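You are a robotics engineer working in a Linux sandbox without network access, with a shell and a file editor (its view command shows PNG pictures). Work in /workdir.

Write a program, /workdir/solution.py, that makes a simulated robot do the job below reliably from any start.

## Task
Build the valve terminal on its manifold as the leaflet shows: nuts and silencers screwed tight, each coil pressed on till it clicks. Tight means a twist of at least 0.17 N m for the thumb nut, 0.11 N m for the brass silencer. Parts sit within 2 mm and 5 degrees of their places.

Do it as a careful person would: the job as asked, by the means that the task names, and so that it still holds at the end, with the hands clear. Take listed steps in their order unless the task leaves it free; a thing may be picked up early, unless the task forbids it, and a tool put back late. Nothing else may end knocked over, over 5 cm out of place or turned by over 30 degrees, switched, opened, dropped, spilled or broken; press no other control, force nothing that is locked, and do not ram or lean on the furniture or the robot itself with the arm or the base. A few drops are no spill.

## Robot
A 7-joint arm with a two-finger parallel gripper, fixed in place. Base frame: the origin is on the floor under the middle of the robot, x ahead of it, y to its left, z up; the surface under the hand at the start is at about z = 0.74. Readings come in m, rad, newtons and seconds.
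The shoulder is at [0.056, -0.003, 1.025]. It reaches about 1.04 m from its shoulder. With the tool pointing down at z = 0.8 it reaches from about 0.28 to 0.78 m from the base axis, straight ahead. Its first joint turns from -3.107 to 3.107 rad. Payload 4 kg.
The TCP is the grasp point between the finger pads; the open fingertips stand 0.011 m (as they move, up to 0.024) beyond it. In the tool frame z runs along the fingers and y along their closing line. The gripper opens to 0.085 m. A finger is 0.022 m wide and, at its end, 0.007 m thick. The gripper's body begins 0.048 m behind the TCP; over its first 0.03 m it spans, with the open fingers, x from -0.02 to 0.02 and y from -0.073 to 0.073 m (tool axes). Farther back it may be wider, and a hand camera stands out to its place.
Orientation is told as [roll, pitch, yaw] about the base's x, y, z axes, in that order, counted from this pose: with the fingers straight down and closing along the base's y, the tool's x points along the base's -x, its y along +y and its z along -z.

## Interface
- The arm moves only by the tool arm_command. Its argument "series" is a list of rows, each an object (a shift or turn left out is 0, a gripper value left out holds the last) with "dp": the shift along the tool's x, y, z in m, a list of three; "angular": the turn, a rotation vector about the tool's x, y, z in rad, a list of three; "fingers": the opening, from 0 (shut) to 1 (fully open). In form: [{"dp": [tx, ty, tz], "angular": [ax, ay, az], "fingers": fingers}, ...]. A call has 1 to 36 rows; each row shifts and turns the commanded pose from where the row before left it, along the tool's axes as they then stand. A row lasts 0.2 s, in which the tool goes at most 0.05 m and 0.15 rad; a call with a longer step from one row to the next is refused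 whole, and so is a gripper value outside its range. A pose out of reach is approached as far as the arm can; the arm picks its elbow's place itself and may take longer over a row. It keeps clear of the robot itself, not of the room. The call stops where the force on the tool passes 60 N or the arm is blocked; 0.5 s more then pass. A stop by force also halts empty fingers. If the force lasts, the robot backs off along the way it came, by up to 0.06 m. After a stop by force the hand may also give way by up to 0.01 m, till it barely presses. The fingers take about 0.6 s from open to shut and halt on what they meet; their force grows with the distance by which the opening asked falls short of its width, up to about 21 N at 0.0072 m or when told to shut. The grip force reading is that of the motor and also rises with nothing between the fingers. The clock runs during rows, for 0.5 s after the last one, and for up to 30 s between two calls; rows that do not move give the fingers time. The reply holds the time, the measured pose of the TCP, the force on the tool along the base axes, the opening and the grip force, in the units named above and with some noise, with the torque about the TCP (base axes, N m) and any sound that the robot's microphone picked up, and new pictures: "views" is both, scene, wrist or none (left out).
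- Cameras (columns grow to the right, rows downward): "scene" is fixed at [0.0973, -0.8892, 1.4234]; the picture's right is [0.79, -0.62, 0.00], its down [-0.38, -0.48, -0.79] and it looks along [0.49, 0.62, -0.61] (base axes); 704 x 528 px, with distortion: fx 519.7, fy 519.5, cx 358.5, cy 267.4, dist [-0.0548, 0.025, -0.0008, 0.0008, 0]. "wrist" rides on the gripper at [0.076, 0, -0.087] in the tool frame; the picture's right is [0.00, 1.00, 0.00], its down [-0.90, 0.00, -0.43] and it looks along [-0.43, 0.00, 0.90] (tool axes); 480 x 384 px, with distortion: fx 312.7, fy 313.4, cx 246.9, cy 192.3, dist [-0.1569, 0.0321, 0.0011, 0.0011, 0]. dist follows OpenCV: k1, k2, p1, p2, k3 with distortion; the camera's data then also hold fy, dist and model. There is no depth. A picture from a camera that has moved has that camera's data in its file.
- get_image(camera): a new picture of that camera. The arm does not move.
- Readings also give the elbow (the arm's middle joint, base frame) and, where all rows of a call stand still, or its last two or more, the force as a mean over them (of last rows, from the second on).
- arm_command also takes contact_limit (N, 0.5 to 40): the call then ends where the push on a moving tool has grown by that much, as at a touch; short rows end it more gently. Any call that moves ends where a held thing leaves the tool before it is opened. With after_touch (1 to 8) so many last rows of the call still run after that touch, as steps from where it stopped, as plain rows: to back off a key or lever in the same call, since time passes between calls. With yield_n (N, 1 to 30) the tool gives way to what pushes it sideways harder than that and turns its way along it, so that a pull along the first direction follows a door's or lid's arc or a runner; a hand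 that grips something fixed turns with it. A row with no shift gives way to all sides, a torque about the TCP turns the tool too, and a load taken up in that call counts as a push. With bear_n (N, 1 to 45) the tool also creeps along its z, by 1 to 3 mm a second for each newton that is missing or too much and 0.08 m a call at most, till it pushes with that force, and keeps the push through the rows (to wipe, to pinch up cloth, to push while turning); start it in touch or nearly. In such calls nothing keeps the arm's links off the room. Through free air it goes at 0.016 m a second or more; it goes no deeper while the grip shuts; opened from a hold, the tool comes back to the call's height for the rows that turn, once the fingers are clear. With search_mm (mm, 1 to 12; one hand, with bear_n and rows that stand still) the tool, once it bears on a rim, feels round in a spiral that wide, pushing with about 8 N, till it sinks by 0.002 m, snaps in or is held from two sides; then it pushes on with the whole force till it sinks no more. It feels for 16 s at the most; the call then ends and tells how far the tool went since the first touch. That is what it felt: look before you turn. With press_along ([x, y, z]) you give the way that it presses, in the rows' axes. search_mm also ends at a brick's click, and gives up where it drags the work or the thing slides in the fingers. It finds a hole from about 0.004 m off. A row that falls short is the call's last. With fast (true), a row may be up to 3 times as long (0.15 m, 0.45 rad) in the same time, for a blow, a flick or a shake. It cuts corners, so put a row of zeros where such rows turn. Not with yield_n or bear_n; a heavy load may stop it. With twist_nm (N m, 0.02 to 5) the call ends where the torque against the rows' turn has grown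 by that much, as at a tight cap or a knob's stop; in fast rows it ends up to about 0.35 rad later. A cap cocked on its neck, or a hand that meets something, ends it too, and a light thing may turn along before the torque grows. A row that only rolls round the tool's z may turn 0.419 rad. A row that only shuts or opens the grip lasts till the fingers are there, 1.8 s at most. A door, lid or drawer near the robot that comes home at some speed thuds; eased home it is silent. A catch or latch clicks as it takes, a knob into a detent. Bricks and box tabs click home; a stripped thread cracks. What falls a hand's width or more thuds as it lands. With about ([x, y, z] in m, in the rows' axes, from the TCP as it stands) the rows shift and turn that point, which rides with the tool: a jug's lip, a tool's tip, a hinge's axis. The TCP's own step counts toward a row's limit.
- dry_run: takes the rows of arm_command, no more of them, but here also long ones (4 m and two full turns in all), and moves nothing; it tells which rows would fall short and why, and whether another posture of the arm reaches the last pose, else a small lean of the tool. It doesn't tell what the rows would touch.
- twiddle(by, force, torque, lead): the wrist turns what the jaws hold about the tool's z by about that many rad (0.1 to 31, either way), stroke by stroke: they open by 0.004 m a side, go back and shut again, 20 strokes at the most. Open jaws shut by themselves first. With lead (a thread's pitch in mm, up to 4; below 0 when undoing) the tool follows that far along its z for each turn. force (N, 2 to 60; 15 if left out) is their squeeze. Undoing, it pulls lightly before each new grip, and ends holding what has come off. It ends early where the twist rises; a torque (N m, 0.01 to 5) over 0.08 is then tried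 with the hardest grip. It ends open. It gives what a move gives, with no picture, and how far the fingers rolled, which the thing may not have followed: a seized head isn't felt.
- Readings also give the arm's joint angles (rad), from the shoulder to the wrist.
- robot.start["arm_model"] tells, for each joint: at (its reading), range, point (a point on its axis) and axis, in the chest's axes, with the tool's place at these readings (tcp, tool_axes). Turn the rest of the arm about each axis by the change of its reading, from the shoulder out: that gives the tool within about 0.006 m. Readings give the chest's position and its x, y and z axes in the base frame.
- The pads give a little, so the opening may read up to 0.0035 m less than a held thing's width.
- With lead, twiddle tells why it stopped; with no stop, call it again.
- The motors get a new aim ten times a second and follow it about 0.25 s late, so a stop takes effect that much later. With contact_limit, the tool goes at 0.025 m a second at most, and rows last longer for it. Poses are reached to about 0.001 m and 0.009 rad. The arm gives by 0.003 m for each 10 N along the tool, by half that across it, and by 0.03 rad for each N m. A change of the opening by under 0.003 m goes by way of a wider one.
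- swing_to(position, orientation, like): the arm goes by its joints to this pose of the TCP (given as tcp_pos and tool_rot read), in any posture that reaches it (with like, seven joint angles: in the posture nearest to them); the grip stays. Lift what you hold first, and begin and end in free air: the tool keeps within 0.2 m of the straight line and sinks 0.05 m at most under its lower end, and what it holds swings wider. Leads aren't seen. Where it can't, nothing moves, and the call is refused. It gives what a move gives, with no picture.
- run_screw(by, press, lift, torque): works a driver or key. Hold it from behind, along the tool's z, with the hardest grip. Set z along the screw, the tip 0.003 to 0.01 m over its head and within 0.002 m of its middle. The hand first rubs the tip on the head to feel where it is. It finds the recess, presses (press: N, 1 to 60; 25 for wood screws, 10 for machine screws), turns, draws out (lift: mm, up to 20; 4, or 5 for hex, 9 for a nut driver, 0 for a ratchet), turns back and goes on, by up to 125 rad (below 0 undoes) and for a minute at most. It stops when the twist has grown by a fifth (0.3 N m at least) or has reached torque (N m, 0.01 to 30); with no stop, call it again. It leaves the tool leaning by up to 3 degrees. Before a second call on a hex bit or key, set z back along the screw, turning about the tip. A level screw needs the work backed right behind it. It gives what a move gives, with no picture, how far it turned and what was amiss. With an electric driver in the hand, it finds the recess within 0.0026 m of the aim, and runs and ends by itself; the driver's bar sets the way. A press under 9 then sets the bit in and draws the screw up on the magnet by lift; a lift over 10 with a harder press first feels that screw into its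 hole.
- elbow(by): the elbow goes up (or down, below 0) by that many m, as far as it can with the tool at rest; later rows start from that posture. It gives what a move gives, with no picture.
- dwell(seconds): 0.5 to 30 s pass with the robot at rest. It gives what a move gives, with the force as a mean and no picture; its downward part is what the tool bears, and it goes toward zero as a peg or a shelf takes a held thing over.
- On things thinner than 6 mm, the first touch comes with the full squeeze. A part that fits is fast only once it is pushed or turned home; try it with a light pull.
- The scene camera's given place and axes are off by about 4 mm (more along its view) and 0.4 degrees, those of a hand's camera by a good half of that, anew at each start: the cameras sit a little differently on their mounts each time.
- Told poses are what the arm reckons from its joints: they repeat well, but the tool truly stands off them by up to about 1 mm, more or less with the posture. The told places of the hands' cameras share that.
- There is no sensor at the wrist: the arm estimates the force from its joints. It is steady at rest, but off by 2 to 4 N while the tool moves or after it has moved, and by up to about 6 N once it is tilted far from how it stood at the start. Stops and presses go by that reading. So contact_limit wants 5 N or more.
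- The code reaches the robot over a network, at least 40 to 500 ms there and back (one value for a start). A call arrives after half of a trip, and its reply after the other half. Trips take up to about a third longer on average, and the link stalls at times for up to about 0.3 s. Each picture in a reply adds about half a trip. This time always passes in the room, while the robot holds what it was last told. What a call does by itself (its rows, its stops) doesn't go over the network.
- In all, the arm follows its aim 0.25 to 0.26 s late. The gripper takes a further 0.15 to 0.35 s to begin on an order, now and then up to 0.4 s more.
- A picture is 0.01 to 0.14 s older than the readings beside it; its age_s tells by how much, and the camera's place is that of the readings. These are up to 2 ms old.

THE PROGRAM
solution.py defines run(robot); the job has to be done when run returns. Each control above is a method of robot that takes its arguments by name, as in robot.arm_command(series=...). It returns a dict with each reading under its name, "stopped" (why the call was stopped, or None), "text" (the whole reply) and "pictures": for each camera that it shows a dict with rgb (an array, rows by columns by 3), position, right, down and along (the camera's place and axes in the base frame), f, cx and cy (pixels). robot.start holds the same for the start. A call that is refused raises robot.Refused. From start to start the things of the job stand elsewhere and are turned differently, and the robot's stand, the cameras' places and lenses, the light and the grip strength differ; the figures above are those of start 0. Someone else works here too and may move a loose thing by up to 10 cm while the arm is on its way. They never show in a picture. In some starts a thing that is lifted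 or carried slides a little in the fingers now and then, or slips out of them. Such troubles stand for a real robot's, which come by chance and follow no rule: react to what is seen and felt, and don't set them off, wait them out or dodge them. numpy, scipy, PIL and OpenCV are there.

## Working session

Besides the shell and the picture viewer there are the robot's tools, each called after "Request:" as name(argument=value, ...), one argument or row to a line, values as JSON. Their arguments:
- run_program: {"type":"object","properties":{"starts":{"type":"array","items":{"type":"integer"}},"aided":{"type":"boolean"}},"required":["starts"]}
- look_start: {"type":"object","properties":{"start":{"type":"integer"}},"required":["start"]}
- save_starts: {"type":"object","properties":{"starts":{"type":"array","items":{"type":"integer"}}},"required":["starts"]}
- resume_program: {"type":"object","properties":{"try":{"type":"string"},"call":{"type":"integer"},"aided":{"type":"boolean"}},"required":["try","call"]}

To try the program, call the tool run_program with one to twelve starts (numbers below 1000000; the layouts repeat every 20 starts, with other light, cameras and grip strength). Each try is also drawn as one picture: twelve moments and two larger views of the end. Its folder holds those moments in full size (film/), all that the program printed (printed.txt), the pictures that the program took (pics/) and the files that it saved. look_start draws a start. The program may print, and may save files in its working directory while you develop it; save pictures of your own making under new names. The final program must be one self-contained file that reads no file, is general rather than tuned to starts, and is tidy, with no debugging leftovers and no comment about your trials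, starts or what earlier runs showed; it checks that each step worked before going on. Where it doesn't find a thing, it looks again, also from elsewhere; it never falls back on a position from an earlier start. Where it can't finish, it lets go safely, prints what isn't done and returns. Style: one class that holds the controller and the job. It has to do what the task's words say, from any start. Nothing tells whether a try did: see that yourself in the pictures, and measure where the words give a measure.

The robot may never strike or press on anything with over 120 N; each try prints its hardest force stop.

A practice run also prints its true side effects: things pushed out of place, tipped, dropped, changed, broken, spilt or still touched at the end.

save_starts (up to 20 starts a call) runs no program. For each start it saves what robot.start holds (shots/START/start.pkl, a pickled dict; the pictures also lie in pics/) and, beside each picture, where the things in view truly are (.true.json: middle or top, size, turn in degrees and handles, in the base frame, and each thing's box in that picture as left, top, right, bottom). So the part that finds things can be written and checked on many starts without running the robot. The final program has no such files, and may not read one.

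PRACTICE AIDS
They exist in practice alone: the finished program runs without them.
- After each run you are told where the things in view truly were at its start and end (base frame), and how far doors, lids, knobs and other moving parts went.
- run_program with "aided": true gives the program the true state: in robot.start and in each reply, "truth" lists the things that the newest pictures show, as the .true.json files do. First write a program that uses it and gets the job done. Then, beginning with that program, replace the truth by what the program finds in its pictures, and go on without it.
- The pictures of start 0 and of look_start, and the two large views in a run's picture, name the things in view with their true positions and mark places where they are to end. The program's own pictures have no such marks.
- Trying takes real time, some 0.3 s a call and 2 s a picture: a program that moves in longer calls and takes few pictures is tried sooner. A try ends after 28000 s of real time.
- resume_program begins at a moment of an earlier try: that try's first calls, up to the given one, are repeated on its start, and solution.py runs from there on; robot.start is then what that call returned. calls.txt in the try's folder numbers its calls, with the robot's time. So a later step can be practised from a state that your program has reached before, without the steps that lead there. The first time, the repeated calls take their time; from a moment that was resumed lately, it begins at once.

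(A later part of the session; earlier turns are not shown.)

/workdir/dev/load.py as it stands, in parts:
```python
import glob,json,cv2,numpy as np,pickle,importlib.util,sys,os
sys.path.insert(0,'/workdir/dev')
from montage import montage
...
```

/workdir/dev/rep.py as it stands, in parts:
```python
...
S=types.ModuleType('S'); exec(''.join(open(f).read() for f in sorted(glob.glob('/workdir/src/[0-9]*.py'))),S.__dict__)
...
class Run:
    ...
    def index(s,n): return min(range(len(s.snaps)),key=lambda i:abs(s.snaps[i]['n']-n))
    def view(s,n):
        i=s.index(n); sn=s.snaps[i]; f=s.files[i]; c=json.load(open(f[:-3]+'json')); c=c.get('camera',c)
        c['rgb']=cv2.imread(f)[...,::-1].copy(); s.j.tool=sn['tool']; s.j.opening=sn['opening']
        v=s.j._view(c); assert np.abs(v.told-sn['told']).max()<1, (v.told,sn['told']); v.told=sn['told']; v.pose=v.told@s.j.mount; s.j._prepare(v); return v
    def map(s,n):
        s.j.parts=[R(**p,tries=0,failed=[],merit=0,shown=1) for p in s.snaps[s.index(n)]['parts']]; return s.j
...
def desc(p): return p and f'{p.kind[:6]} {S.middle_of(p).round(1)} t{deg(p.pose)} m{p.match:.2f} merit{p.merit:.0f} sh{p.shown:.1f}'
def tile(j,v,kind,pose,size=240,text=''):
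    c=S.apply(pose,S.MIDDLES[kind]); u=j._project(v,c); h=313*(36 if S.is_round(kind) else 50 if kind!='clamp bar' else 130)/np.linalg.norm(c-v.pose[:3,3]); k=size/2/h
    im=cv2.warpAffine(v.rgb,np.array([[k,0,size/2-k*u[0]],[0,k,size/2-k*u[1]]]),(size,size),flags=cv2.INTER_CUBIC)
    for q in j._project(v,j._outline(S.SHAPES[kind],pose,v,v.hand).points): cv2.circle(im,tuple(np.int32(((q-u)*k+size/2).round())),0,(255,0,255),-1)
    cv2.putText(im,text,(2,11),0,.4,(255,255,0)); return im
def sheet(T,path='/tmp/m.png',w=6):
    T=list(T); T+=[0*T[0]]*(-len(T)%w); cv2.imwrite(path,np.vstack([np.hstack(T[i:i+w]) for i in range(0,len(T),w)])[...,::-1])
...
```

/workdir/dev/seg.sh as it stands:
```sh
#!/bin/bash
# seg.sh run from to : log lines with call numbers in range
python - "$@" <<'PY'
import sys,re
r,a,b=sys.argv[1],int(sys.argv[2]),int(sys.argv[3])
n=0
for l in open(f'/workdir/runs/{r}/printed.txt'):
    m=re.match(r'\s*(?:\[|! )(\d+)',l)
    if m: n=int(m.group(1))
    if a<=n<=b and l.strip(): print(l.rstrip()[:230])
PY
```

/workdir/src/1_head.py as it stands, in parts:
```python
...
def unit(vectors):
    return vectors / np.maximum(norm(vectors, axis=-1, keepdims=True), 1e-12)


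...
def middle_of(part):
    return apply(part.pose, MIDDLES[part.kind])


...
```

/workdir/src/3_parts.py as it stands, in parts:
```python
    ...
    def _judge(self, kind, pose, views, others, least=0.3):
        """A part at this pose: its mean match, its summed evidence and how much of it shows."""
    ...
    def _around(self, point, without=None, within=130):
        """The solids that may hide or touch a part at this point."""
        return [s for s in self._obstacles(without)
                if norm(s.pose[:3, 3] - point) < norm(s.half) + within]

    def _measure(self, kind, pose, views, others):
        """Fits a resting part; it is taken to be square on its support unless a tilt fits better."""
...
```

View /tmp/m.png

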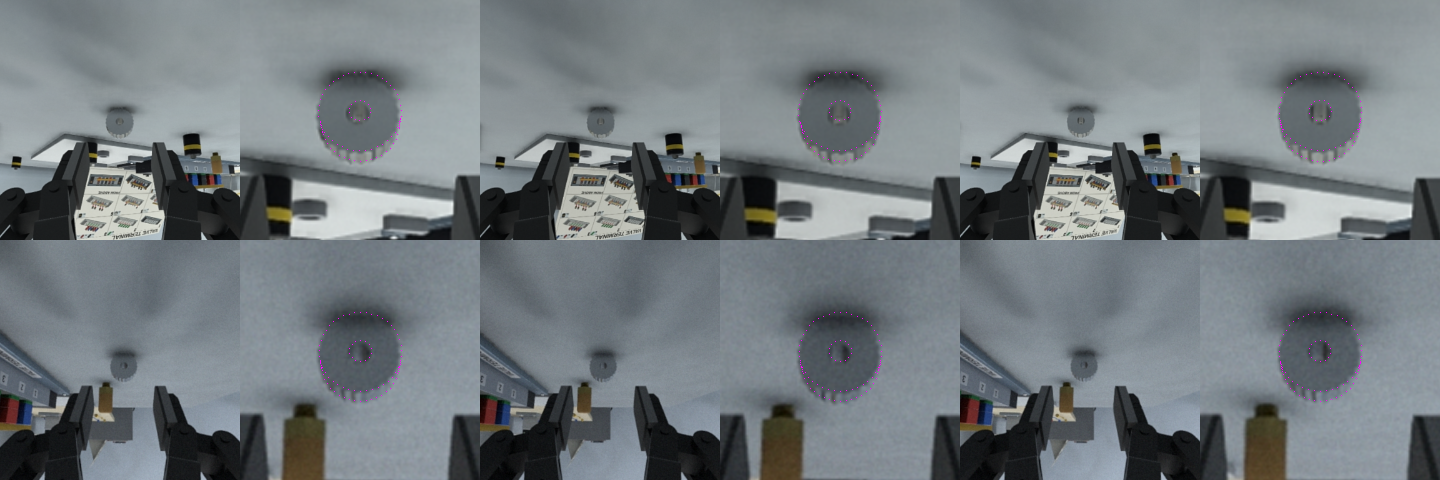

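```bash
cd /workdir; dev/seg.sh 022_start55 495 625 | cut -c1-200 | head -90
```

```text
     ! 507 twiddle ['fingers rolled: 0.035', 'strokes: 2', 'stopped: the twist at the wrist rose to the torque asked for']
[511 874] seated True 0.82 [ 0.2 -0.9  0. ]
[511 874] CHECK tight
[515 880] plan solenoid coil [509.  -3. 764.] tilt 0.0 m0.74 final c5.0 w22/40 a[-0.  0. 20.] lean0>0 g0
[518 889]   hover False
[518 889] pick False w40.0 False
[518 889] NOPICK solenoid coil
[521 891] plan solenoid coil [509.  -3. 764.] tilt 0.0 m0.75 final c7.1 w22/40 a[-0.  0. 20.] lean0>0 g0
[524 900]   hover False
[524 900] pick False w40.3 False
[524 900] NOPICK solenoid coil
[530 907] plan solenoid coil [509.  -3. 764.] tilt 0.0 m0.71 final None
[530 907] plan solenoid coil [509.  -3. 764.] tilt 0.0 m0.71 stage c4.0 w22/40 a[ 6.  0. 16.] lean0>0 g0
[533 943]   hover False
[533 943] pick False w39.6 False
[533 943] NOPICK solenoid coil
[539 950] plan solenoid coil [509.  -3. 764.] tilt 0.0 m0.71 final None
[539 950] plan solenoid coil [509.  -3. 764.] tilt 0.0 m0.71 stage c5.5 w22/40 a[ 6.  0. 13.] lean0>0 g0
[542 986]   hover False
[542 986] pick False w39.6 False
[542 986] NOPICK solenoid coil
[548 994] plan solenoid coil [509.  -3. 764.] tilt 0.0 m0.71 final c11.1 w22/40 a[-0.  0. 20.] lean0>0 g0
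[551 1004]   hover False
[551 1004] pick False w40.3 False
[551 1004] NOPICK solenoid coil
[557 1012] plan solenoid coil [509.  -3. 764.] tilt 0.0 m0.71 final None
[557 1012] plan solenoid coil [509.  -3. 764.] tilt 0.0 m0.71 stage c8.2 w22/40 a[ 6.  0. 16.] lean0>0 g0
[560 1047]   hover False
[560 1047] pick False w39.6 False
[560 1047] NOPICK solenoid coil
[566 1055] plan solenoid coil [509.  -3. 764.] tilt 0.0 m0.70 final None
[566 1055] plan solenoid coil [509.  -3. 764.] tilt 0.0 m0.70 stage c9.7 w22/40 a[ 6.  0. 13.] lean0>0 g0
[569 1089]   hover False
[569 1089] pick False w40.3 False
[569 1089] NOPICK solenoid coil
[575 1097] plan solenoid coil [509.  -3. 764.] tilt 0.0 m0.72 final None
[575 1097] plan solenoid coil [509.  -3. 764.] tilt 0.0 m0.72 stage c11.4 w22/40 a[ 6.  0. 16.] lean0>0 g0
[578 1132]   hover False
[578 1132] pick False w40.3 False
[578 1132] NOPICK solenoid coil
[584 1140] plan solenoid coil [509.  -3. 764.] tilt 0.0 m0.71 final c16.6 w22/40 a[-0.  0. 20.] lean0>0 g0
[587 1148]   hover False
[587 1148] pick False w40.0 False
[587 1148] NOPICK solenoid coil
[593 1155] plan solenoid coil [509.  -3. 764.] tilt 0.0 m0.71 final None
[593 1155] plan solenoid coil [509.  -3. 764.] tilt 0.0 m0.71 stage c7.6 w22/40 a[-6.  0. 16.] lean0>0 g0
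[596 1190]   hover True
[599 1195]   shut w21.6 g22.7 tip761.0 (1.1, False) [-0.3, 0.2, 1.9]
[600 1196] pick True w21.6 [-0.6  0.  -0.2]
[603 1202]   hand 0.74 [ 0.1  0.2 -0.1]
[606 1206]   lower -0.2 xy [0.6 0.3] [0.6, 1.4, 4.6] False
[611 1213] plan solenoid coil [406. -23. 756.] tilt 0.0 m0.82 final c0.6 w22/40 a[-0.  0. 16.] lean0>0 g0
[614 1217]   hover True
[617 1222]   shut w21.6 g23.0 tip753.2 (0.8, False) [-0.5, -0.5, 0.9]
[618 1223] pick True w21.6 [ 0.4  0.  -0. ]
[621 1227]   hand 0.69 [ 0.2  0.2 -0.2]
[625 1232]   lower -1.1 xy [0.2 0.5] [-0.9, 0.8, 5.1] False
[625 1232] NOCLICK
```

```bash
cd /workdir; grep -n "HIGH" runs/022_start47/printed.txt | cut -c1-150 | head -12
```

```text
176:[608 1231] HIGH solenoid coil 18.1
178:[612 1237] HIGH solenoid coil 18.4
180:[617 1244] HIGH solenoid coil 18.1
182:[622 1251] HIGH solenoid coil 18.2
184:[627 1258] HIGH solenoid coil 18.0
186:[632 1265] HIGH solenoid coil 18.5
188:[637 1272] HIGH solenoid coil 18.1
190:[642 1279] HIGH solenoid coil 18.5
192:[647 1286] HIGH solenoid coil 7.7
253:47 STOCK 20; 265 LOST blue valve [-143.   61.   65.]; 271 NEAR blue valve [([-186.0, 90.0, -11.0], 1.9, 0.78, '')]; 404 LOST thumb nut [ 37. -10. 
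```

```bash
cd /workdir; dev/seg.sh 022_start47 590 670 | cut -c1-200 | head -60; cd dev; export OMP_NUM_THREADS=1 OPENBLAS_NUM_THREADS=1; cat > /tmp/h2.py <<'E'
import sys; sys.path.insert(0,'/workdir/dev')
from rep import *
T=[]
for name,ns in (('022_start55',(515,518,533,551,596)),):
    r=Run(name)
    for n in ns:
        j=r.map(n); v=r.view(n)
        p=min([p for p in j.parts if p.kind=='solenoid coil' and not p.built],key=lambda p:np.linalg.norm(S.middle_of(p)-(509,-3,764)))
        o=j._around(S.middle_of(p),p)
        a=j._judge(p.kind,p.pose,[v],o); f=j._measure(p.kind,p.pose,[v],o)
        print(name,n,desc(p),'| judge',desc(a),'| fresh',desc(f), 'axis.sight',p.pose[:3,2]@S.unit(p.pose[:3,3]-v.pose[:3,3]))
        T+=[cv2.resize(v.rgb,(300,240))[:, 30:270], tile(j,v,p.kind,p.pose)]
r=Run('022_start47')
for n in (603,):
    j=r.map(n); v=r.view(n); sn=r.snaps[r.index(n)]; print(sn['n'], sn['held'] and sn['held'][0])
    T+=[cv2.resize(v.rgb,(300,240))[:, 30:270], tile(j,v,'solenoid coil',sn['tool']@sn['held'][1])]
sheet(T,w=6)
E
timeout 200 python /tmp/h2.py
```

```text
[593 1204] plan solenoid coil [364. -40. 756.] tilt 0.0 m0.77 final c1.1 w22/40 a[-0.  0. 16.] lean0>0 g0
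[596 1210]   hover True
[599 1216]   shut w21.6 g31.6 tip753.1 (0.3, False) [-1.1, -1.3, 0.4]
[600 1218] pick True w21.6 [0.6 0.  0.1]
[603 1223]   hand 0.62 [0.4 0.6 8.9]
[608 1231]   lower 18.1 xy [0.  0.5] [-1.4, 0.3, 0.3] False
[608 1231] HIGH solenoid coil 18.1
[612 1237]   lower 18.4 xy [-0.  -0.3] [-1.2, 1.0, 1.1] False
[612 1237] HIGH solenoid coil 18.4
[617 1244]   lower 18.1 xy [-0.3 -0.4] [-0.9, 0.2, 0.1] False
[617 1244] HIGH solenoid coil 18.1
[622 1251]   lower 18.2 xy [-0.2  0.8] [-0.2, 0.5, -0.3] False
[622 1251] HIGH solenoid coil 18.2
[627 1258]   lower 18.0 xy [ 0.  -0.2] [-0.1, -0.4, 0.9] False
[627 1258] HIGH solenoid coil 18.0
[632 1265]   lower 18.5 xy [ 0.1 -0.3] [-0.4, -1.6, 0.5] False
[632 1265] HIGH solenoid coil 18.5
[637 1272]   lower 18.1 xy [-0.1 -0.5] [-0.9, -1.2, -0.1] False
[637 1272] HIGH solenoid coil 18.1
[642 1279]   lower 18.5 xy [-0.1 -0.6] [-0.8, -0.6, 0.2] False
[642 1279] HIGH solenoid coil 18.5
[647 1286]   lower 7.7 xy [-1.3  1. ] [-2.0, 2.2, 0.2] False
[647 1286] HIGH solenoid coil 7.7
[651 1292]   lower -0.9 xy [2.2 1.6] [-0.8, 4.2, 2.0] False
[651 1292] NOCLICK
     ! 652 arm_command ['heard: snap']
[656 1299] seated True 0.62 [-0.1 -0.2  0. ]
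[656 1299] CHECK coil
[659 1303] plan solenoid coil [391. 300. 756.] tilt 0.0 m0.80 final c0.1 w22/40 a[-0.  0. 16.] lean0>0 g0
[662 1308]   hover True
[665 1314]   shut w21.6 g31.6 tip752.9 (1.1, False) [-0.6, -0.4, 0.8]
[666 1316] pick True w21.6 [-0.9  0.  -0.1]
[669 1320]   hand 0.57 [ 0.2  0.  -0.1]
022_start55 515 soleno [508.7  -2.3 763.7] t0.0 m0.74 merit0 sh1.0 | judge soleno [508.7  -2.3 763.7] t0.0 m0.72 merit111 sh0.8 | fresh soleno [508.8  -2.6 763.7] t0.0 m0.74 merit115 sh0.8 axis.sight -0.958535019759828
022_start55 518 soleno [508.8  -2.6 763.7] t0.0 m0.74 merit0 sh1.0 | judge soleno [508.8  -2.6 763.7] t0.0 m0.00 merit0 sh0.0 | fresh soleno [508.9  -2.7 763.7] t0.0 m0.00 merit0 sh0.0 axis.sight -0.9157741605174838
022_start55 533 soleno [509.   -2.7 763.7] t0.0 m0.71 merit0 sh1.0 | judge soleno [509.   -2.7 763.7] t0.0 m0.90 merit59 sh0.3 | fresh soleno [508.8  -2.8 763.7] t0.0 m0.90 merit62 sh0.3 axis.sight -0.9248732872625881
022_start55 551 soleno [508.9  -2.7 763.7] t0.0 m0.71 merit0 sh1.0 | judge soleno [508.9  -2.7 763.7] t0.0 m0.00 merit0 sh0.0 | fresh soleno [509.1  -2.6 763.7] t0.0 m0.00 merit0 sh0.0 axis.sight -0.9170689577036621
022_start55 596 soleno [508.9  -2.6 763.7] t0.0 m0.71 merit0 sh1.0 | judge soleno [508.9  -2.6 763.7] t0.0 m0.75 merit160 sh1.0 | fresh soleno [508.9  -2.8 763.7] t0.0 m0.76 merit167 sh1.0 axis.sight -0.9001129806473921
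603 solenoid coil
```

View /tmp/m.png

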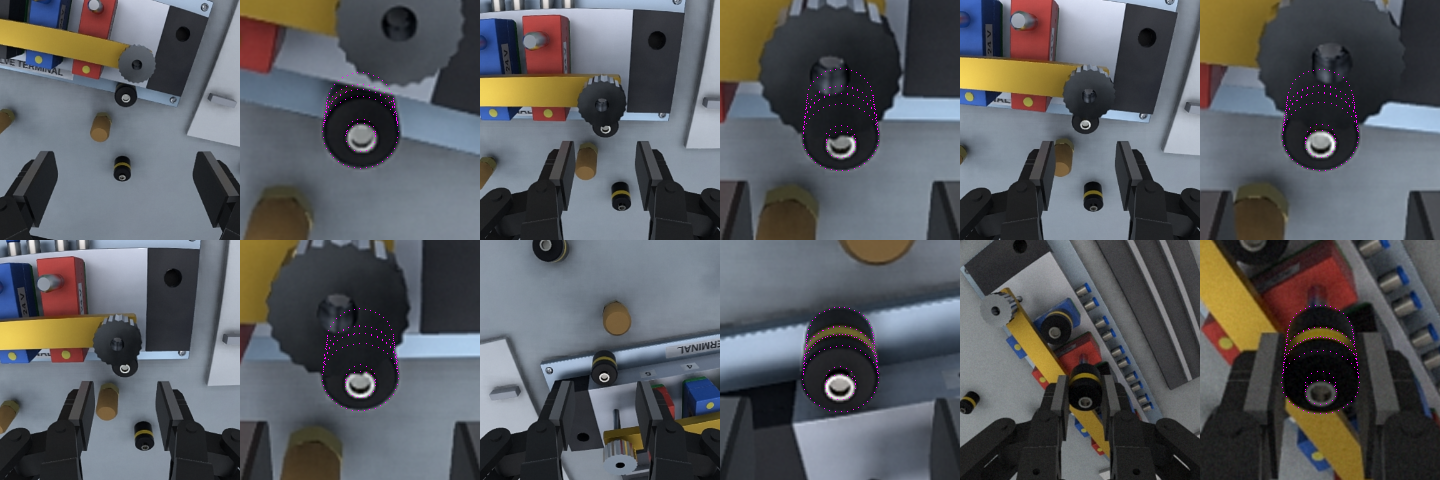

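```bash
cd /workdir; python - <<'E'
import re,glob
rows=[]
for f in sorted(glob.glob('runs/02[012]_*/printed.txt')):
    L=open(f).read().split('\n'); kind=None
    for i,l in enumerate(L):
        m=re.search(r'plan ([a-z ]+?) \[',l)
        if m: kind=m.group(1)
        m=re.search(r'\[(\d+) \d+\]   hand ([\d.-]+) \[(.*?)\](.*)',l)
        if m:
            d=[float(x) for x in m.group(3).split()]
            nxt=[x for x in L[i+1:i+30]]
            k=0
            for x in nxt:
                if 'hand' in x or 'plan' in x: break
                if 'HIGH' in x: k+=1
            if abs(d[2])>2.5 or abs(d[1])>2.5 or abs(d[0])>1.5 or k: print(f.split('/')[1],m.group(1),kind,m.group(2),d,m.group(4),'HIGH',k)
            rows.append(d)
print(len(rows))
E
```

```text
020_start1 97 seal plate 0.67 [0.2, 0.2, 0.2]  true[-0.2  0.3  0.5] t0 HIGH 1
020_start1 571 solenoid coil 0.68 [-0.2, 5.5, 3.7]  true[ 0.3 -0.3 -1.3] t1 HIGH 0
020_start1 593 solenoid coil 0.57 [-1.6, -0.1, 0.3]   HIGH 0
020_start1 660 solenoid coil 0.58 [-1.6, -0.2, 0.4]  true[0.1 0.8 0.3] t0 HIGH 0
020_start1 747 brass silencer 0.64 [0.5, 0.1, -0.1]   HIGH 1
020_start12 351 thumb nut 0.81 [-0.4, -0.1, -4.3]  true[ 0.2  0.7 -0.2] t0 HIGH 0
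020_start13 353 thumb nut 0.77 [-1.1, -0.2, -4.3]  true[ 0.1  0.3 -0.3] t0 HIGH 0
020_start14 260 blanking block 0.70 [2.4, 4.1, 9.3]  true[0.1 0.6 4.8] t0 HIGH 0
020_start15 59 seal plate 0.65 [0.7, 1.5, 4.4]  true[-0.1 -0.4 -0.3] t3 HIGH 0
020_start15 307 blanking block 0.64 [0.4, 0.1, -0.7]  true[ 0.2 -0.5 -0.2] t180 HIGH 14
020_start15 369 blanking block 0.66 [-0.3, 0.1, -0.4]  true[-0.3 -0.4  0.3] t179 HIGH 14
020_start15 452 blanking block 0.67 [-0.3, 0.2, -0.8]  true[-0.1 -0.5  0.5] t180 HIGH 14
020_start15 519 blanking block 0.70 [-0.4, 0.1, -0.4]  true[-0.5  0.8  0.3] t179 HIGH 14
020_start15 606 blanking block 0.64 [-0.4, -0.0, -0.6]  true[0.4 0.3 0.3] t180 HIGH 14
020_start15 675 blanking block 0.64 [0.3, 0.2, -0.4]  true[-0.3  0.2  0.4] t179 HIGH 14
020_start15 762 blanking block 0.62 [-0.1, 0.1, -0.5]  true[ 0.1 -0.4 -0.1] t179 HIGH 14
020_start15 832 blanking block 0.68 [0.1, 0.2, -0.4]  true[-0.   0.3  0.5] t179 HIGH 14
020_start15 917 blanking block 0.64 [-0.4, 0.2, -0.7]  true[0.4 0.  0.4] t180 HIGH 14
020_start15 981 blanking block 0.67 [-0.3, 0.0, -0.3]  true[0.6 0.5 0.7] t179 HIGH 14
020_start15 1047 blanking block 0.70 [0.5, 0.2, -0.6]  true[0.2 0.4 0.2] t179 HIGH 1
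020_start17 395 thumb nut 0.82 [-1.1, -0.2, -4.3]  true[ 1.6  0.5 -0. ] t0 HIGH 0
020_start19 160 blue valve 0.71 [1.0, 4.2, 4.9]  true[0.1 1.6 1. ] t3 HIGH 0
020_start19 299 thumb nut 0.83 [-0.8, -0.1, -4.2]  true[0.5 0.4 0. ] t1 HIGH 0
020_start7 158 blue valve 0.74 [-0.6, -0.1, 0.8]  true[-0.8 -0.1  0.2] t0 HIGH 1
021_start20 281 blue valve 0.67 [-0.8, 0.5, 5.3]  true[-0.2 -0.3  0.2] t7 HIGH 7
021_start20 396 blanking block 0.62 [0.6, 4.6, 0.8]  true[ 0.2 -0.1  0.8] t3 HIGH 0
021_start20 418 blue valve 0.75 [-0.6, 0.6, -0.1]  true[-0.3 -0.1  0.3] t0 HIGH 1
021_start20 660 solenoid coil 0.67 [0.4, 1.4, 3.9]  true[-0.1 -0.4 -1.7] t0 HIGH 0
021_start22 414 red valve 0.75 [0.0, 1.2, 3.2]  true[-0.5  0.6 -0.4] t0 HIGH 0
021_start22 792 solenoid coil 0.03 [-0.0, -0.0, -0.0]  true[-1.   2.1 -6.5] t13 HIGH 1
021_start23 334 blue valve 0.76 [-0.7, 2.5, -2.8]  true[-0.1 -0.   0.1] t2 HIGH 0
021_start23 415 red valve 0.73 [-0.4, 1.0, 3.5]  true[-0.2 -0.1  0.6] t0 HIGH 0
021_start24 423 blue valve 0.73 [-0.3, 0.8, 3.3]  true[-0.6  0.7  0.9] t0 HIGH 0
021_start24 487 red valve 0.74 [-0.7, 1.2, 3.6]  true[0.  0.2 0.7] t0 HIGH 0
021_start27 267 blanking block 0.72 [-0.4, 3.5, 0.0]  true[ 0.3 -0.2  1.2] t0 HIGH 0
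021_start28 132 seal plate 0.71 [0.8, -0.9, -10.4]  true[ 0.  -0.5 -0.3] t168 HIGH 0
021_start28 190 seal plate 0.62 [-0.2, 1.4, 4.5]  true[ 0.4 -0.3  0.2] t4 HIGH 0
021_start28 327 red valve 0.74 [-1.1, 0.8, 3.5]  true[-0.3 -0.9  0.9] t0 HIGH 0
021_start28 363 red valve 0.82 [-1.6, 0.4, 0.3]  true[ 0.2 -1.1  0.1] t0 HIGH 0
021_start28 740 solenoid coil 0.81 [2.2, -2.8, 4.7]  true[ 0.5 -1.  -5.7] t2 HIGH 1
021_start28 825 brass silencer 0.77 [0.3, -0.7, -4.7]   HIGH 0
021_start29 117 seal plate 0.71 [-1.3, 2.7, -0.7]  true[ 1.8 -1.3  2.3] t0 HIGH 1
021_start29 318 blanking block 0.62 [-0.1, 0.8, 4.7]  true[1.  1.2 1.6] t90 HIGH 0
021_start29 825 solenoid coil 0.74 [0.7, -0.6, 4.7]  true[ 0.4  0.1 -3.2] t1 HIGH 0
021_start32 432 red valve 0.41 [2.0, 0.2, -0.1]  true[-0.1 -0.2 -1.7] t3 HIGH 0
021_start32 473 red valve 0.72 [-0.4, 1.3, 3.9]  true[-0.8  0.5  1.2] t0 HIGH 0
021_start32 906 brass silencer 0.76 [-5.8, 3.9, -4.5]   HIGH 0
021_start33 181 seal plate 0.09 [0.0, 0.0, -0.0]  true[-0.4  0.7  0.5] t1 HIGH 14
021_start33 244 seal plate 0.12 [0.0, 0.0, 0.0]  true[0.7 1.4 0. ] t0 HIGH 14
021_start33 372 seal plate 0.10 [-0.0, -0.0, 0.0]  true[-0.4  1.3  0.2] t1 HIGH 14
021_start33 436 seal plate 0.09 [0.0, 0.0, -0.0]  true[0.5 0.8 0.5] t1 HIGH 14
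021_start33 551 seal plate 0.07 [-0.0, -0.0, 0.0]  true[1.5 0.9 1.9] t2 HIGH 14
021_start33 615 seal plate 0.07 [-0.0, 0.0, -0.0]  true[1.2 0.7 2.2] t2 HIGH 14
021_start33 736 seal plate 0.08 [0.0, 0.0, -0.0]  true[ 1.8  0.9 -0.1] t0 HIGH 14
021_start33 801 seal plate 0.08 [0.0, -0.0, 0.0]  true[1.7 0.9 1.2] t4 HIGH 14
021_start33 902 seal plate 0.11 [0.0, 0.0, 0.0]  true[1.1 1.1 0.7] t2 HIGH 14
021_start33 973 seal plate 0.10 [0.0, -0.0, 0.0]  true[0.4 0.8 2.4] t1 HIGH 14
021_start33 1102 seal plate 0.05 [-0.0, 0.0, -0.0]  true[1.1 0.8 0.1] t2 HIGH 14
021_start33 1174 seal plate 0.08 [0.0, 0.0, -0.0]  true[1.  0.9 1.3] t10 HIGH 10
021_start33 1256 seal plate 0.64 [-0.0, -0.8, 4.4]  true[1.6 0.6 0.4] t3 HIGH 0
021_start33 1305 seal plate 0.06 [-0.0, 0.0, -0.0]  true[1.6 1.1 0.9] t1 HIGH 14
021_start33 1373 seal plate 0.10 [0.0, 0.0, -0.0]  true[1.1 0.9 1.9] t7 HIGH 14
021_start33 1483 seal plate 0.15 [-0.0, 0.0, -0.0]  true[0.4 0.8 1.4] t180 HIGH 14
021_start33 1548 seal plate 0.13 [-0.0, 0.0, -0.0]  true[0.5 1.1 1.9] t180 HIGH 14
021_start33 1613 seal plate 0.24 [-0.0, -0.0, 0.0]  true[0.9 0.2 1.2] t180 HIGH 1
021_start33 1647 seal plate 0.13 [-0.0, 0.0, 0.0]  true[ 1.   1.1 -0.3] t0 HIGH 14
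021_start33 1711 seal plate 0.12 [-0.0, 0.0, 0.0]  true[ 0.4  1.3 -0.6] t0 HIGH 14
021_start33 1809 seal plate 0.16 [-0.0, -0.0, -0.0]  true[0.2 0.7 0.3] t2 HIGH 14
021_start33 1874 seal plate 0.15 [-0.0, 0.0, 0.0]  true[-0.1  0.6 -0.1] t2 HIGH 14
021_start33 1955 seal plate 0.09 [-0.0, 0.0, 0.0]  true[-0.6  1.2  1.3] t6 HIGH 14
021_start33 2020 seal plate 0.07 [-0.0, 0.0, -0.0]  true[-0.6  1.   1.2] t4 HIGH 14
021_start33 2221 seal plate 0.13 [0.0, -0.0, -0.0]  true[0.3 0.8 0.1] t179 HIGH 14
021_start33 2290 seal plate 0.14 [-0.0, 0.0, 0.0]  true[0.1 1.1 0.7] t180 HIGH 14
021_start33 2473 seal plate 0.06 [0.0, -0.0, -0.0]  true[2.  1.  3.6] t176 HIGH 14
021_start33 2545 seal plate 0.03 [0.0, -0.0, -0.0]  true[1.4 1.2 4. ] t175 HIGH 14
021_start33 2666 red valve -0.00 [0.0, -0.0, -0.0]  true[-0.6  0.9  1.7] t1 HIGH 1
021_start33 2686 seal plate 0.13 [0.0, 0.0, 0.0]  true[ 1.3  0.3 -0.6] t179 HIGH 14
021_start33 2755 seal plate 0.03 [0.0, 0.0, 0.0]  true[1.  0.5 2. ] t173 HIGH 14
021_start33 2857 seal plate -0.01 [0.0, 0.0, 0.0]  true[3.2 0.9 6.2] t165 HIGH 10
021_start33 2931 seal plate 0.10 [-0.0, 0.0, -0.0]  true[0.8 0.5 0.6] t178 HIGH 14
021_start33 3001 seal plate 0.06 [-0.0, 0.0, -0.0]  true[0.9 0.7 0.8] t178 HIGH 14
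021_start33 3101 seal plate 0.12 [0.0, 0.0, 0.0]  true[ 0.4  0.8 -0.3] t180 HIGH 14
021_start33 3169 seal plate 0.10 [-0.0, 0.0, -0.0]  true[0.2 0.9 1.8] t177 HIGH 14
021_start33 3256 seal plate 0.04 [0.0, 0.0, -0.0]  true[0.9 1.1 5. ] t176 HIGH 14
021_start33 3326 seal plate 0.05 [0.0, 0.0, -0.0]  true[1.2 0.3 5.7] t174 HIGH 14
021_start33 3397 seal plate 0.08 [-0.0, 0.0, -0.0]  true[ 1.4 -0.   6.6] t173 HIGH 1
021_start33 3416 seal plate 0.10 [0.0, -0.0, -0.0]  true[ 1.3  0.9 -0. ] t180 HIGH 14
021_start33 3490 seal plate 0.05 [0.0, 0.0, 0.0]  true[0.4 1.  1.4] t175 HIGH 14
021_start33 3593 seal plate 0.09 [0.0, -0.0, -0.0]  true[0.8 0.9 4.5] t178 HIGH 14
021_start33 3662 seal plate 0.06 [-0.0, 0.0, 0.0]  true[1.  0.6 5.3] t174 HIGH 14
021_start33 3729 seal plate 0.12 [-0.0, -0.0, -0.0]  true[1.3 0.4 5.6] t174 HIGH 1
021_start33 3749 seal plate 0.11 [-0.0, -0.0, -0.0]  true[-0.1  1.1 -0.3] t180 HIGH 14
021_start33 3816 seal plate 0.05 [0.0, 0.0, -0.0]  true[-0.4  0.5  2.6] t176 HIGH 14
021_start33 4189 seal plate 0.02 [0.0, -0.0, 0.0]  true[1.2 0.7 4.2] t175 HIGH 14
021_start33 4250 seal plate -0.06 [-0.0, 0.0, -0.0]  true[0.9 0.5 5.7] t170 HIGH 14
021_start33 4350 seal plate 0.09 [-0.0, -0.0, 0.0]  true[ 1.   2.2 -0.1] t180 HIGH 14
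021_start33 4416 seal plate 0.01 [-0.0, 0.0, -0.0]  true[0.5 0.7 4.9] t166 HIGH 14
021_start33 4522 seal plate 0.04 [0.0, -0.0, -0.0]  true[ 0.1  0.7 -0.9] t178 HIGH 14
021_start33 4588 seal plate -0.04 [-0.0, 0.0, -0.0]  true[-0.4  1.1  1.6] t168 HIGH 14
021_start33 4683 seal plate 0.15 [0.0, 0.0, -0.0]  true[-0.  2.  2.] t178 HIGH 14
021_start33 4747 seal plate 0.10 [-0.0, -0.0, 0.0]  true[0.3 1.3 5.8] t160 HIGH 14
021_start33 4833 seal plate 0.20 [-0.0, -0.0, -0.0]  true[0.7 2.3 0.3] t180 HIGH 14
021_start33 4905 seal plate 0.21 [-0.0, 0.0, -0.0]  true[0.3 2.4 0.1] t179 HIGH 14
021_start33 4998 blue valve 0.32 [-0.0, -0.0, 0.0]  true[0.1 0.9 0.1] t1 HIGH 14
021_start33 5064 blue valve 0.32 [-0.0, -0.0, 0.0]  true[ 0.1  0.7 -0.1] t0 HIGH 14
021_start33 5128 blue valve 0.30 [0.0, 0.0, 0.0]  true[1. 1. 0.] t0 HIGH 1
021_start33 5177 blue valve 0.07 [0.0, 0.0, 0.0]  true[ 6.7  2.4 15.8] t57 HIGH 1
021_start33 5206 blue valve 0.23 [-0.0, 0.0, 0.0]  true[ 0.3  1.4 -0.5] t6 HIGH 1
021_start33 5233 blue valve 0.41 [0.6, 0.0, -1.2]  true[ 0.8  1.1 -0.6] t0 HIGH 14
021_start33 5296 blue valve 0.43 [-0.1, 0.0, -0.0]  true[ 0.2  1.2 -0.5] t1 HIGH 14
021_start33 5359 blue valve 0.41 [-1.7, 0.2, -0.6]  true[0.5 1.8 1.6] t1 HIGH 1
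021_start33 5390 blue valve 0.29 [-0.0, -0.0, 0.0]  true[0.6 0.9 0.2] t0 HIGH 14
021_start33 5457 blue valve 0.28 [0.0, 0.0, -0.0]  true[ 0.2  0.9 -0.2] t0 HIGH 14
021_start33 5543 blue valve 0.47 [-7.4, 11.3, 4.6]  true[ 1.   3.3 13.5] t0 HIGH 0
021_start33 5594 blue valve 0.29 [0.0, 0.0, 0.0]  true[ 0.6  1.8 -0.3] t1 HIGH 14
021_start33 5652 blue valve 0.15 [-0.0, -0.0, 0.0]  true[0.5 0.8 3.3] t4 HIGH 14
021_start33 5714 blue valve 0.11 [0.0, -0.0, 0.0]  true[1.6 0.6 3.2] t4 HIGH 1
021_start33 5741 blue valve 0.53 [-0.7, -0.6, 16.5]  true[-4.7 -3.1  4.6] t4 HIGH 1
021_start33 5773 blue valve 0.24 [-0.0, 0.0, -0.0]  true[0.7 1.3 0.1] t0 HIGH 14
021_start33 5842 blue valve 0.21 [-0.0, 0.0, -0.0]  true[0.1 0.9 0.2] t0 HIGH 14
021_start33 5904 blue valve 0.22 [-0.0, -0.0, -0.0]  true[1.  1.2 0.9] t0 HIGH 1
021_start33 5936 blue valve 0.29 [0.0, -0.0, -0.0]  true[-0.   0.9  1.4] t3 HIGH 14
021_start33 5999 blue valve 0.24 [-0.0, 0.0, -0.0]  true[-0.   1.9  2. ] t3 HIGH 14
021_start33 6066 blue valve 0.21 [0.0, -0.0, 0.0]  true[1.2 1.1 2.4] t3 HIGH 1
021_start33 6101 blue valve 0.06 [-0.0, -0.0, 0.0]  true[0.1 1.  1. ] t2 HIGH 14
021_start33 6168 blue valve 0.11 [-0.0, -0.0, -0.0]  true[-0.4  0.6  1.3] t0 HIGH 14
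021_start33 6236 blue valve 0.14 [0.0, -0.0, -0.0]  true[0.3 0.5 2. ] t0 HIGH 1
021_start33 6254 blue valve 0.23 [0.0, -0.0, 0.0]  true[ 0.7  1.4 -0.4] t0 HIGH 14
021_start33 6312 blue valve 0.24 [-0.0, 0.0, 0.0]  true[0.2 1.3 0.4] t0 HIGH 14
021_start33 6397 blue valve 0.31 [-0.0, 0.0, -0.0]  true[0.4 0.6 0. ] t0 HIGH 14
021_start33 6460 blue valve 0.27 [0.0, -0.0, -0.0]  true[0.  0.3 0.3] t0 HIGH 14
021_start33 6525 blue valve 0.31 [-0.0, 0.0, -0.0]  true[ 0.9  1.  -0.2] t0 HIGH 1
021_start33 6578 red valve 0.01 [-0.0, -0.0, -0.0]  true[0.6 1.2 0.4] t0 HIGH 1
021_start33 6601 red valve -0.02 [-0.0, -0.0, -0.0]  true[-0.9  0.8  4.9] t0 HIGH 1
021_start33 6624 red valve 0.00 [0.0, 0.0, 0.0]  true[-0.8  0.1  5.7] t1 HIGH 1
021_start33 6647 red valve -0.00 [-0.0, 0.0, -0.0]  true[-0.4  0.8  6.1] t0 HIGH 1
021_start33 6670 red valve -0.00 [0.0, 0.0, 0.0]  true[-0.5  1.6  5.1] t0 HIGH 1
021_start33 6693 red valve -0.00 [-0.0, 0.0, 0.0]  true[-0.4  0.6  6.5] t0 HIGH 1
021_start33 6716 red valve 0.00 [0.0, -0.0, -0.0]  true[-0.3  1.1  5.9] t0 HIGH 1
021_start33 6739 red valve -0.01 [-0.0, -0.0, -0.0]  true[-0.4  0.6  5.6] t0 HIGH 1
021_start33 6762 red valve -0.00 [-0.0, 0.0, -0.0]  true[-0.5  1.5  4.2] t0 HIGH 1
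021_start33 6785 red valve -0.01 [-0.0, -0.0, -0.0]  true[0.3 1.3 4.9] t0 HIGH 1
021_start33 6814 red valve -0.05 [-0.0, 0.0, -0.0]  true[-2.2 -0.4  7.9] t1 HIGH 1
021_start33 6837 red valve -0.00 [-0.0, -0.0, -0.0]  true[-1.6  0.9  7.3] t0 HIGH 1
021_start33 6860 red valve 0.00 [0.0, -0.0, 0.0]  true[-0.5  1.6  4.7] t0 HIGH 1
021_start33 7175 red valve 0.29 [0.0, 0.0, 0.0]  true[-0.3  0.1 -0.6] t0 HIGH 14
021_start33 7239 red valve 0.30 [0.0, 0.0, 0.0]  true[0.4 0.6 0.3] t0 HIGH 14
021_start33 7327 red valve 0.24 [0.0, 0.0, 0.0]  true[ 0.3 -0.6 -0.2] t0 HIGH 14
021_start33 7392 red valve 0.25 [0.0, 0.0, 0.0]  true[-0.1 -0.9  0. ] t0 HIGH 14
021_start33 7492 red valve 0.41 [0.2, -0.1, -1.4]  true[0.1 0.7 0.6] t4 HIGH 14
021_start33 7557 red valve 0.41 [-0.2, -0.1, -0.2]  true[0.5 0.7 0.7] t2 HIGH 14
021_start33 7636 red valve 0.26 [-0.0, 0.0, -0.0]  true[-0.3 -0.6  0.4] t3 HIGH 14
021_start33 7692 red valve 0.25 [0.0, 0.0, -0.0]  true[-0.6 -0.1 -0. ] t3 HIGH 14
021_start33 7756 red valve 0.23 [0.0, -0.0, -0.0]  true[1.8 0.8 0.7] t6 HIGH 1
021_start33 7794 red valve 0.25 [0.0, 0.0, 0.0]  true[ 0.4  1.1 -0.1] t0 HIGH 14
021_start33 7855 red valve 0.23 [0.0, -0.0, -0.0]  true[ 0.2  1.  -0. ] t0 HIGH 14
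021_start33 8381 thumb nut -0.11 [0.0, -0.0, 0.0]  true[ 2.6 -0.1  4.7] t1 HIGH 1
021_start33 8486 thumb nut -0.10 [-0.0, 0.0, 0.0]  true[ 1.7  0.7 -0.4] t1 HIGH 1
021_start33 8550 thumb nut -0.13 [-0.0, 0.0, 0.0]  true[1.1 0.6 0.6] t2 HIGH 1
021_start33 8604 thumb nut -0.07 [-0.0, 0.0, -0.0]  true[ 0.6  0.6 -0.1] t1 HIGH 1
021_start33 9072 solenoid coil 0.13 [-0.0, -0.0, 0.0]  true[-0.1  0.5 -2.6] t180 HIGH 1
021_start33 9155 solenoid coil 0.14 [-0.0, -0.0, 0.0]  true[0.6 1.4 4.6] t0 HIGH 1
021_start33 9231 solenoid coil 0.13 [0.0, -0.0, -0.0]  true[-0.4  1.2  5.5] t0 HIGH 1
021_start33 9281 solenoid coil 0.11 [-0.0, 0.0, 0.0]  true[ 0.1  1.  -2.6] t3 HIGH 1
021_start33 9301 solenoid coil 0.15 [-0.0, -0.0, 0.0]  true[2.3 2.3 2.6] t6 HIGH 1
021_start33 9332 solenoid coil 0.21 [0.0, 0.0, 0.0]  true[-0.9 -0.1  0.3] t88 HIGH 1
021_start33 9376 solenoid coil 0.19 [-0.0, -0.0, -0.0]   HIGH 1
021_start33 9522 solenoid coil 0.14 [-0.0, -0.0, -0.0]  true[ 0.6  2.4 -3.6] t13 HIGH 1
021_start33 9591 solenoid coil -0.03 [0.0, -0.0, -0.0]  true[ 1.6 -0.5 -7.5] t10 HIGH 1
021_start33 9615 solenoid coil 0.17 [0.0, 0.0, 0.0]  true[ 1.6  0.4 -4.6] t4 HIGH 1
021_start33 9639 solenoid coil 0.13 [-0.0, -0.0, -0.0]  true[-0.1  0.8 -4.4] t6 HIGH 1
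021_start33 9700 solenoid coil 0.06 [0.0, -0.0, -0.0]   HIGH 1
021_start33 9815 brass silencer 0.07 [0.0, -0.0, 0.0]   HIGH 1
021_start33 9912 brass silencer 0.11 [-0.0, 0.0, 0.0]   HIGH 1
021_start33 9972 brass silencer 0.41 [-6.5, 13.7, -9.9]   HIGH 0
021_start33 10026 brass silencer 0.42 [-11.4, 7.1, 17.3]   HIGH 0
021_start33 10060 brass silencer 0.10 [0.0, 0.0, -0.0]   HIGH 1
022_start41 313 thumb nut 0.81 [-0.4, 0.1, -0.0]   HIGH 1
022_start41 681 brass silencer 0.68 [-0.6, -0.1, 0.3]   HIGH 1
022_start42 160 blue valve 0.82 [-0.6, 6.8, 0.6]   HIGH 0
022_start42 357 thumb nut 0.43 [0.5, -0.2, -4.4]   HIGH 0
022_start43 219 blue valve 0.69 [-0.5, 0.3, 3.2]   HIGH 0
022_start43 651 solenoid coil 0.57 [-0.8, -0.1, 0.3]   HIGH 1
022_start43 827 brass silencer 0.74 [-0.3, -0.2, 0.6]   HIGH 1
022_start45 195 red valve 0.74 [-0.2, 5.8, -0.4]   HIGH 0
022_start47 206 blanking block 0.68 [-1.9, -0.1, 0.1]   HIGH 0
022_start47 603 solenoid coil 0.62 [0.4, 0.6, 8.9]   HIGH 9
022_start47 797 brass silencer 0.66 [-0.0, -0.1, 0.4]   HIGH 1
022_start53 60 seal plate 0.73 [-0.8, 0.3, 0.3]   HIGH 1
022_start53 165 blue valve 0.81 [-2.0, 0.6, 0.7]   HIGH 0
022_start53 516 solenoid coil 0.65 [0.0, 7.0, -0.1]   HIGH 0
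022_start53 643 brass silencer 0.68 [-0.5, -0.2, 0.5]   HIGH 1
022_start55 283 red valve 0.82 [-0.8, 6.2, 0.2]   HIGH 0
022_start55 379 thumb nut 0.23 [0.0, 0.0, 0.0]   HIGH 1
022_start55 400 thumb nut 0.90 [-0.6, 0.1, -0.0]   HIGH 1
022_start55 841 brass silencer 0.75 [-0.2, -0.2, 0.5]   HIGH 1
022_start56 282 thumb nut 0.79 [-1.1, -0.2, -4.4]   HIGH 0
880
```

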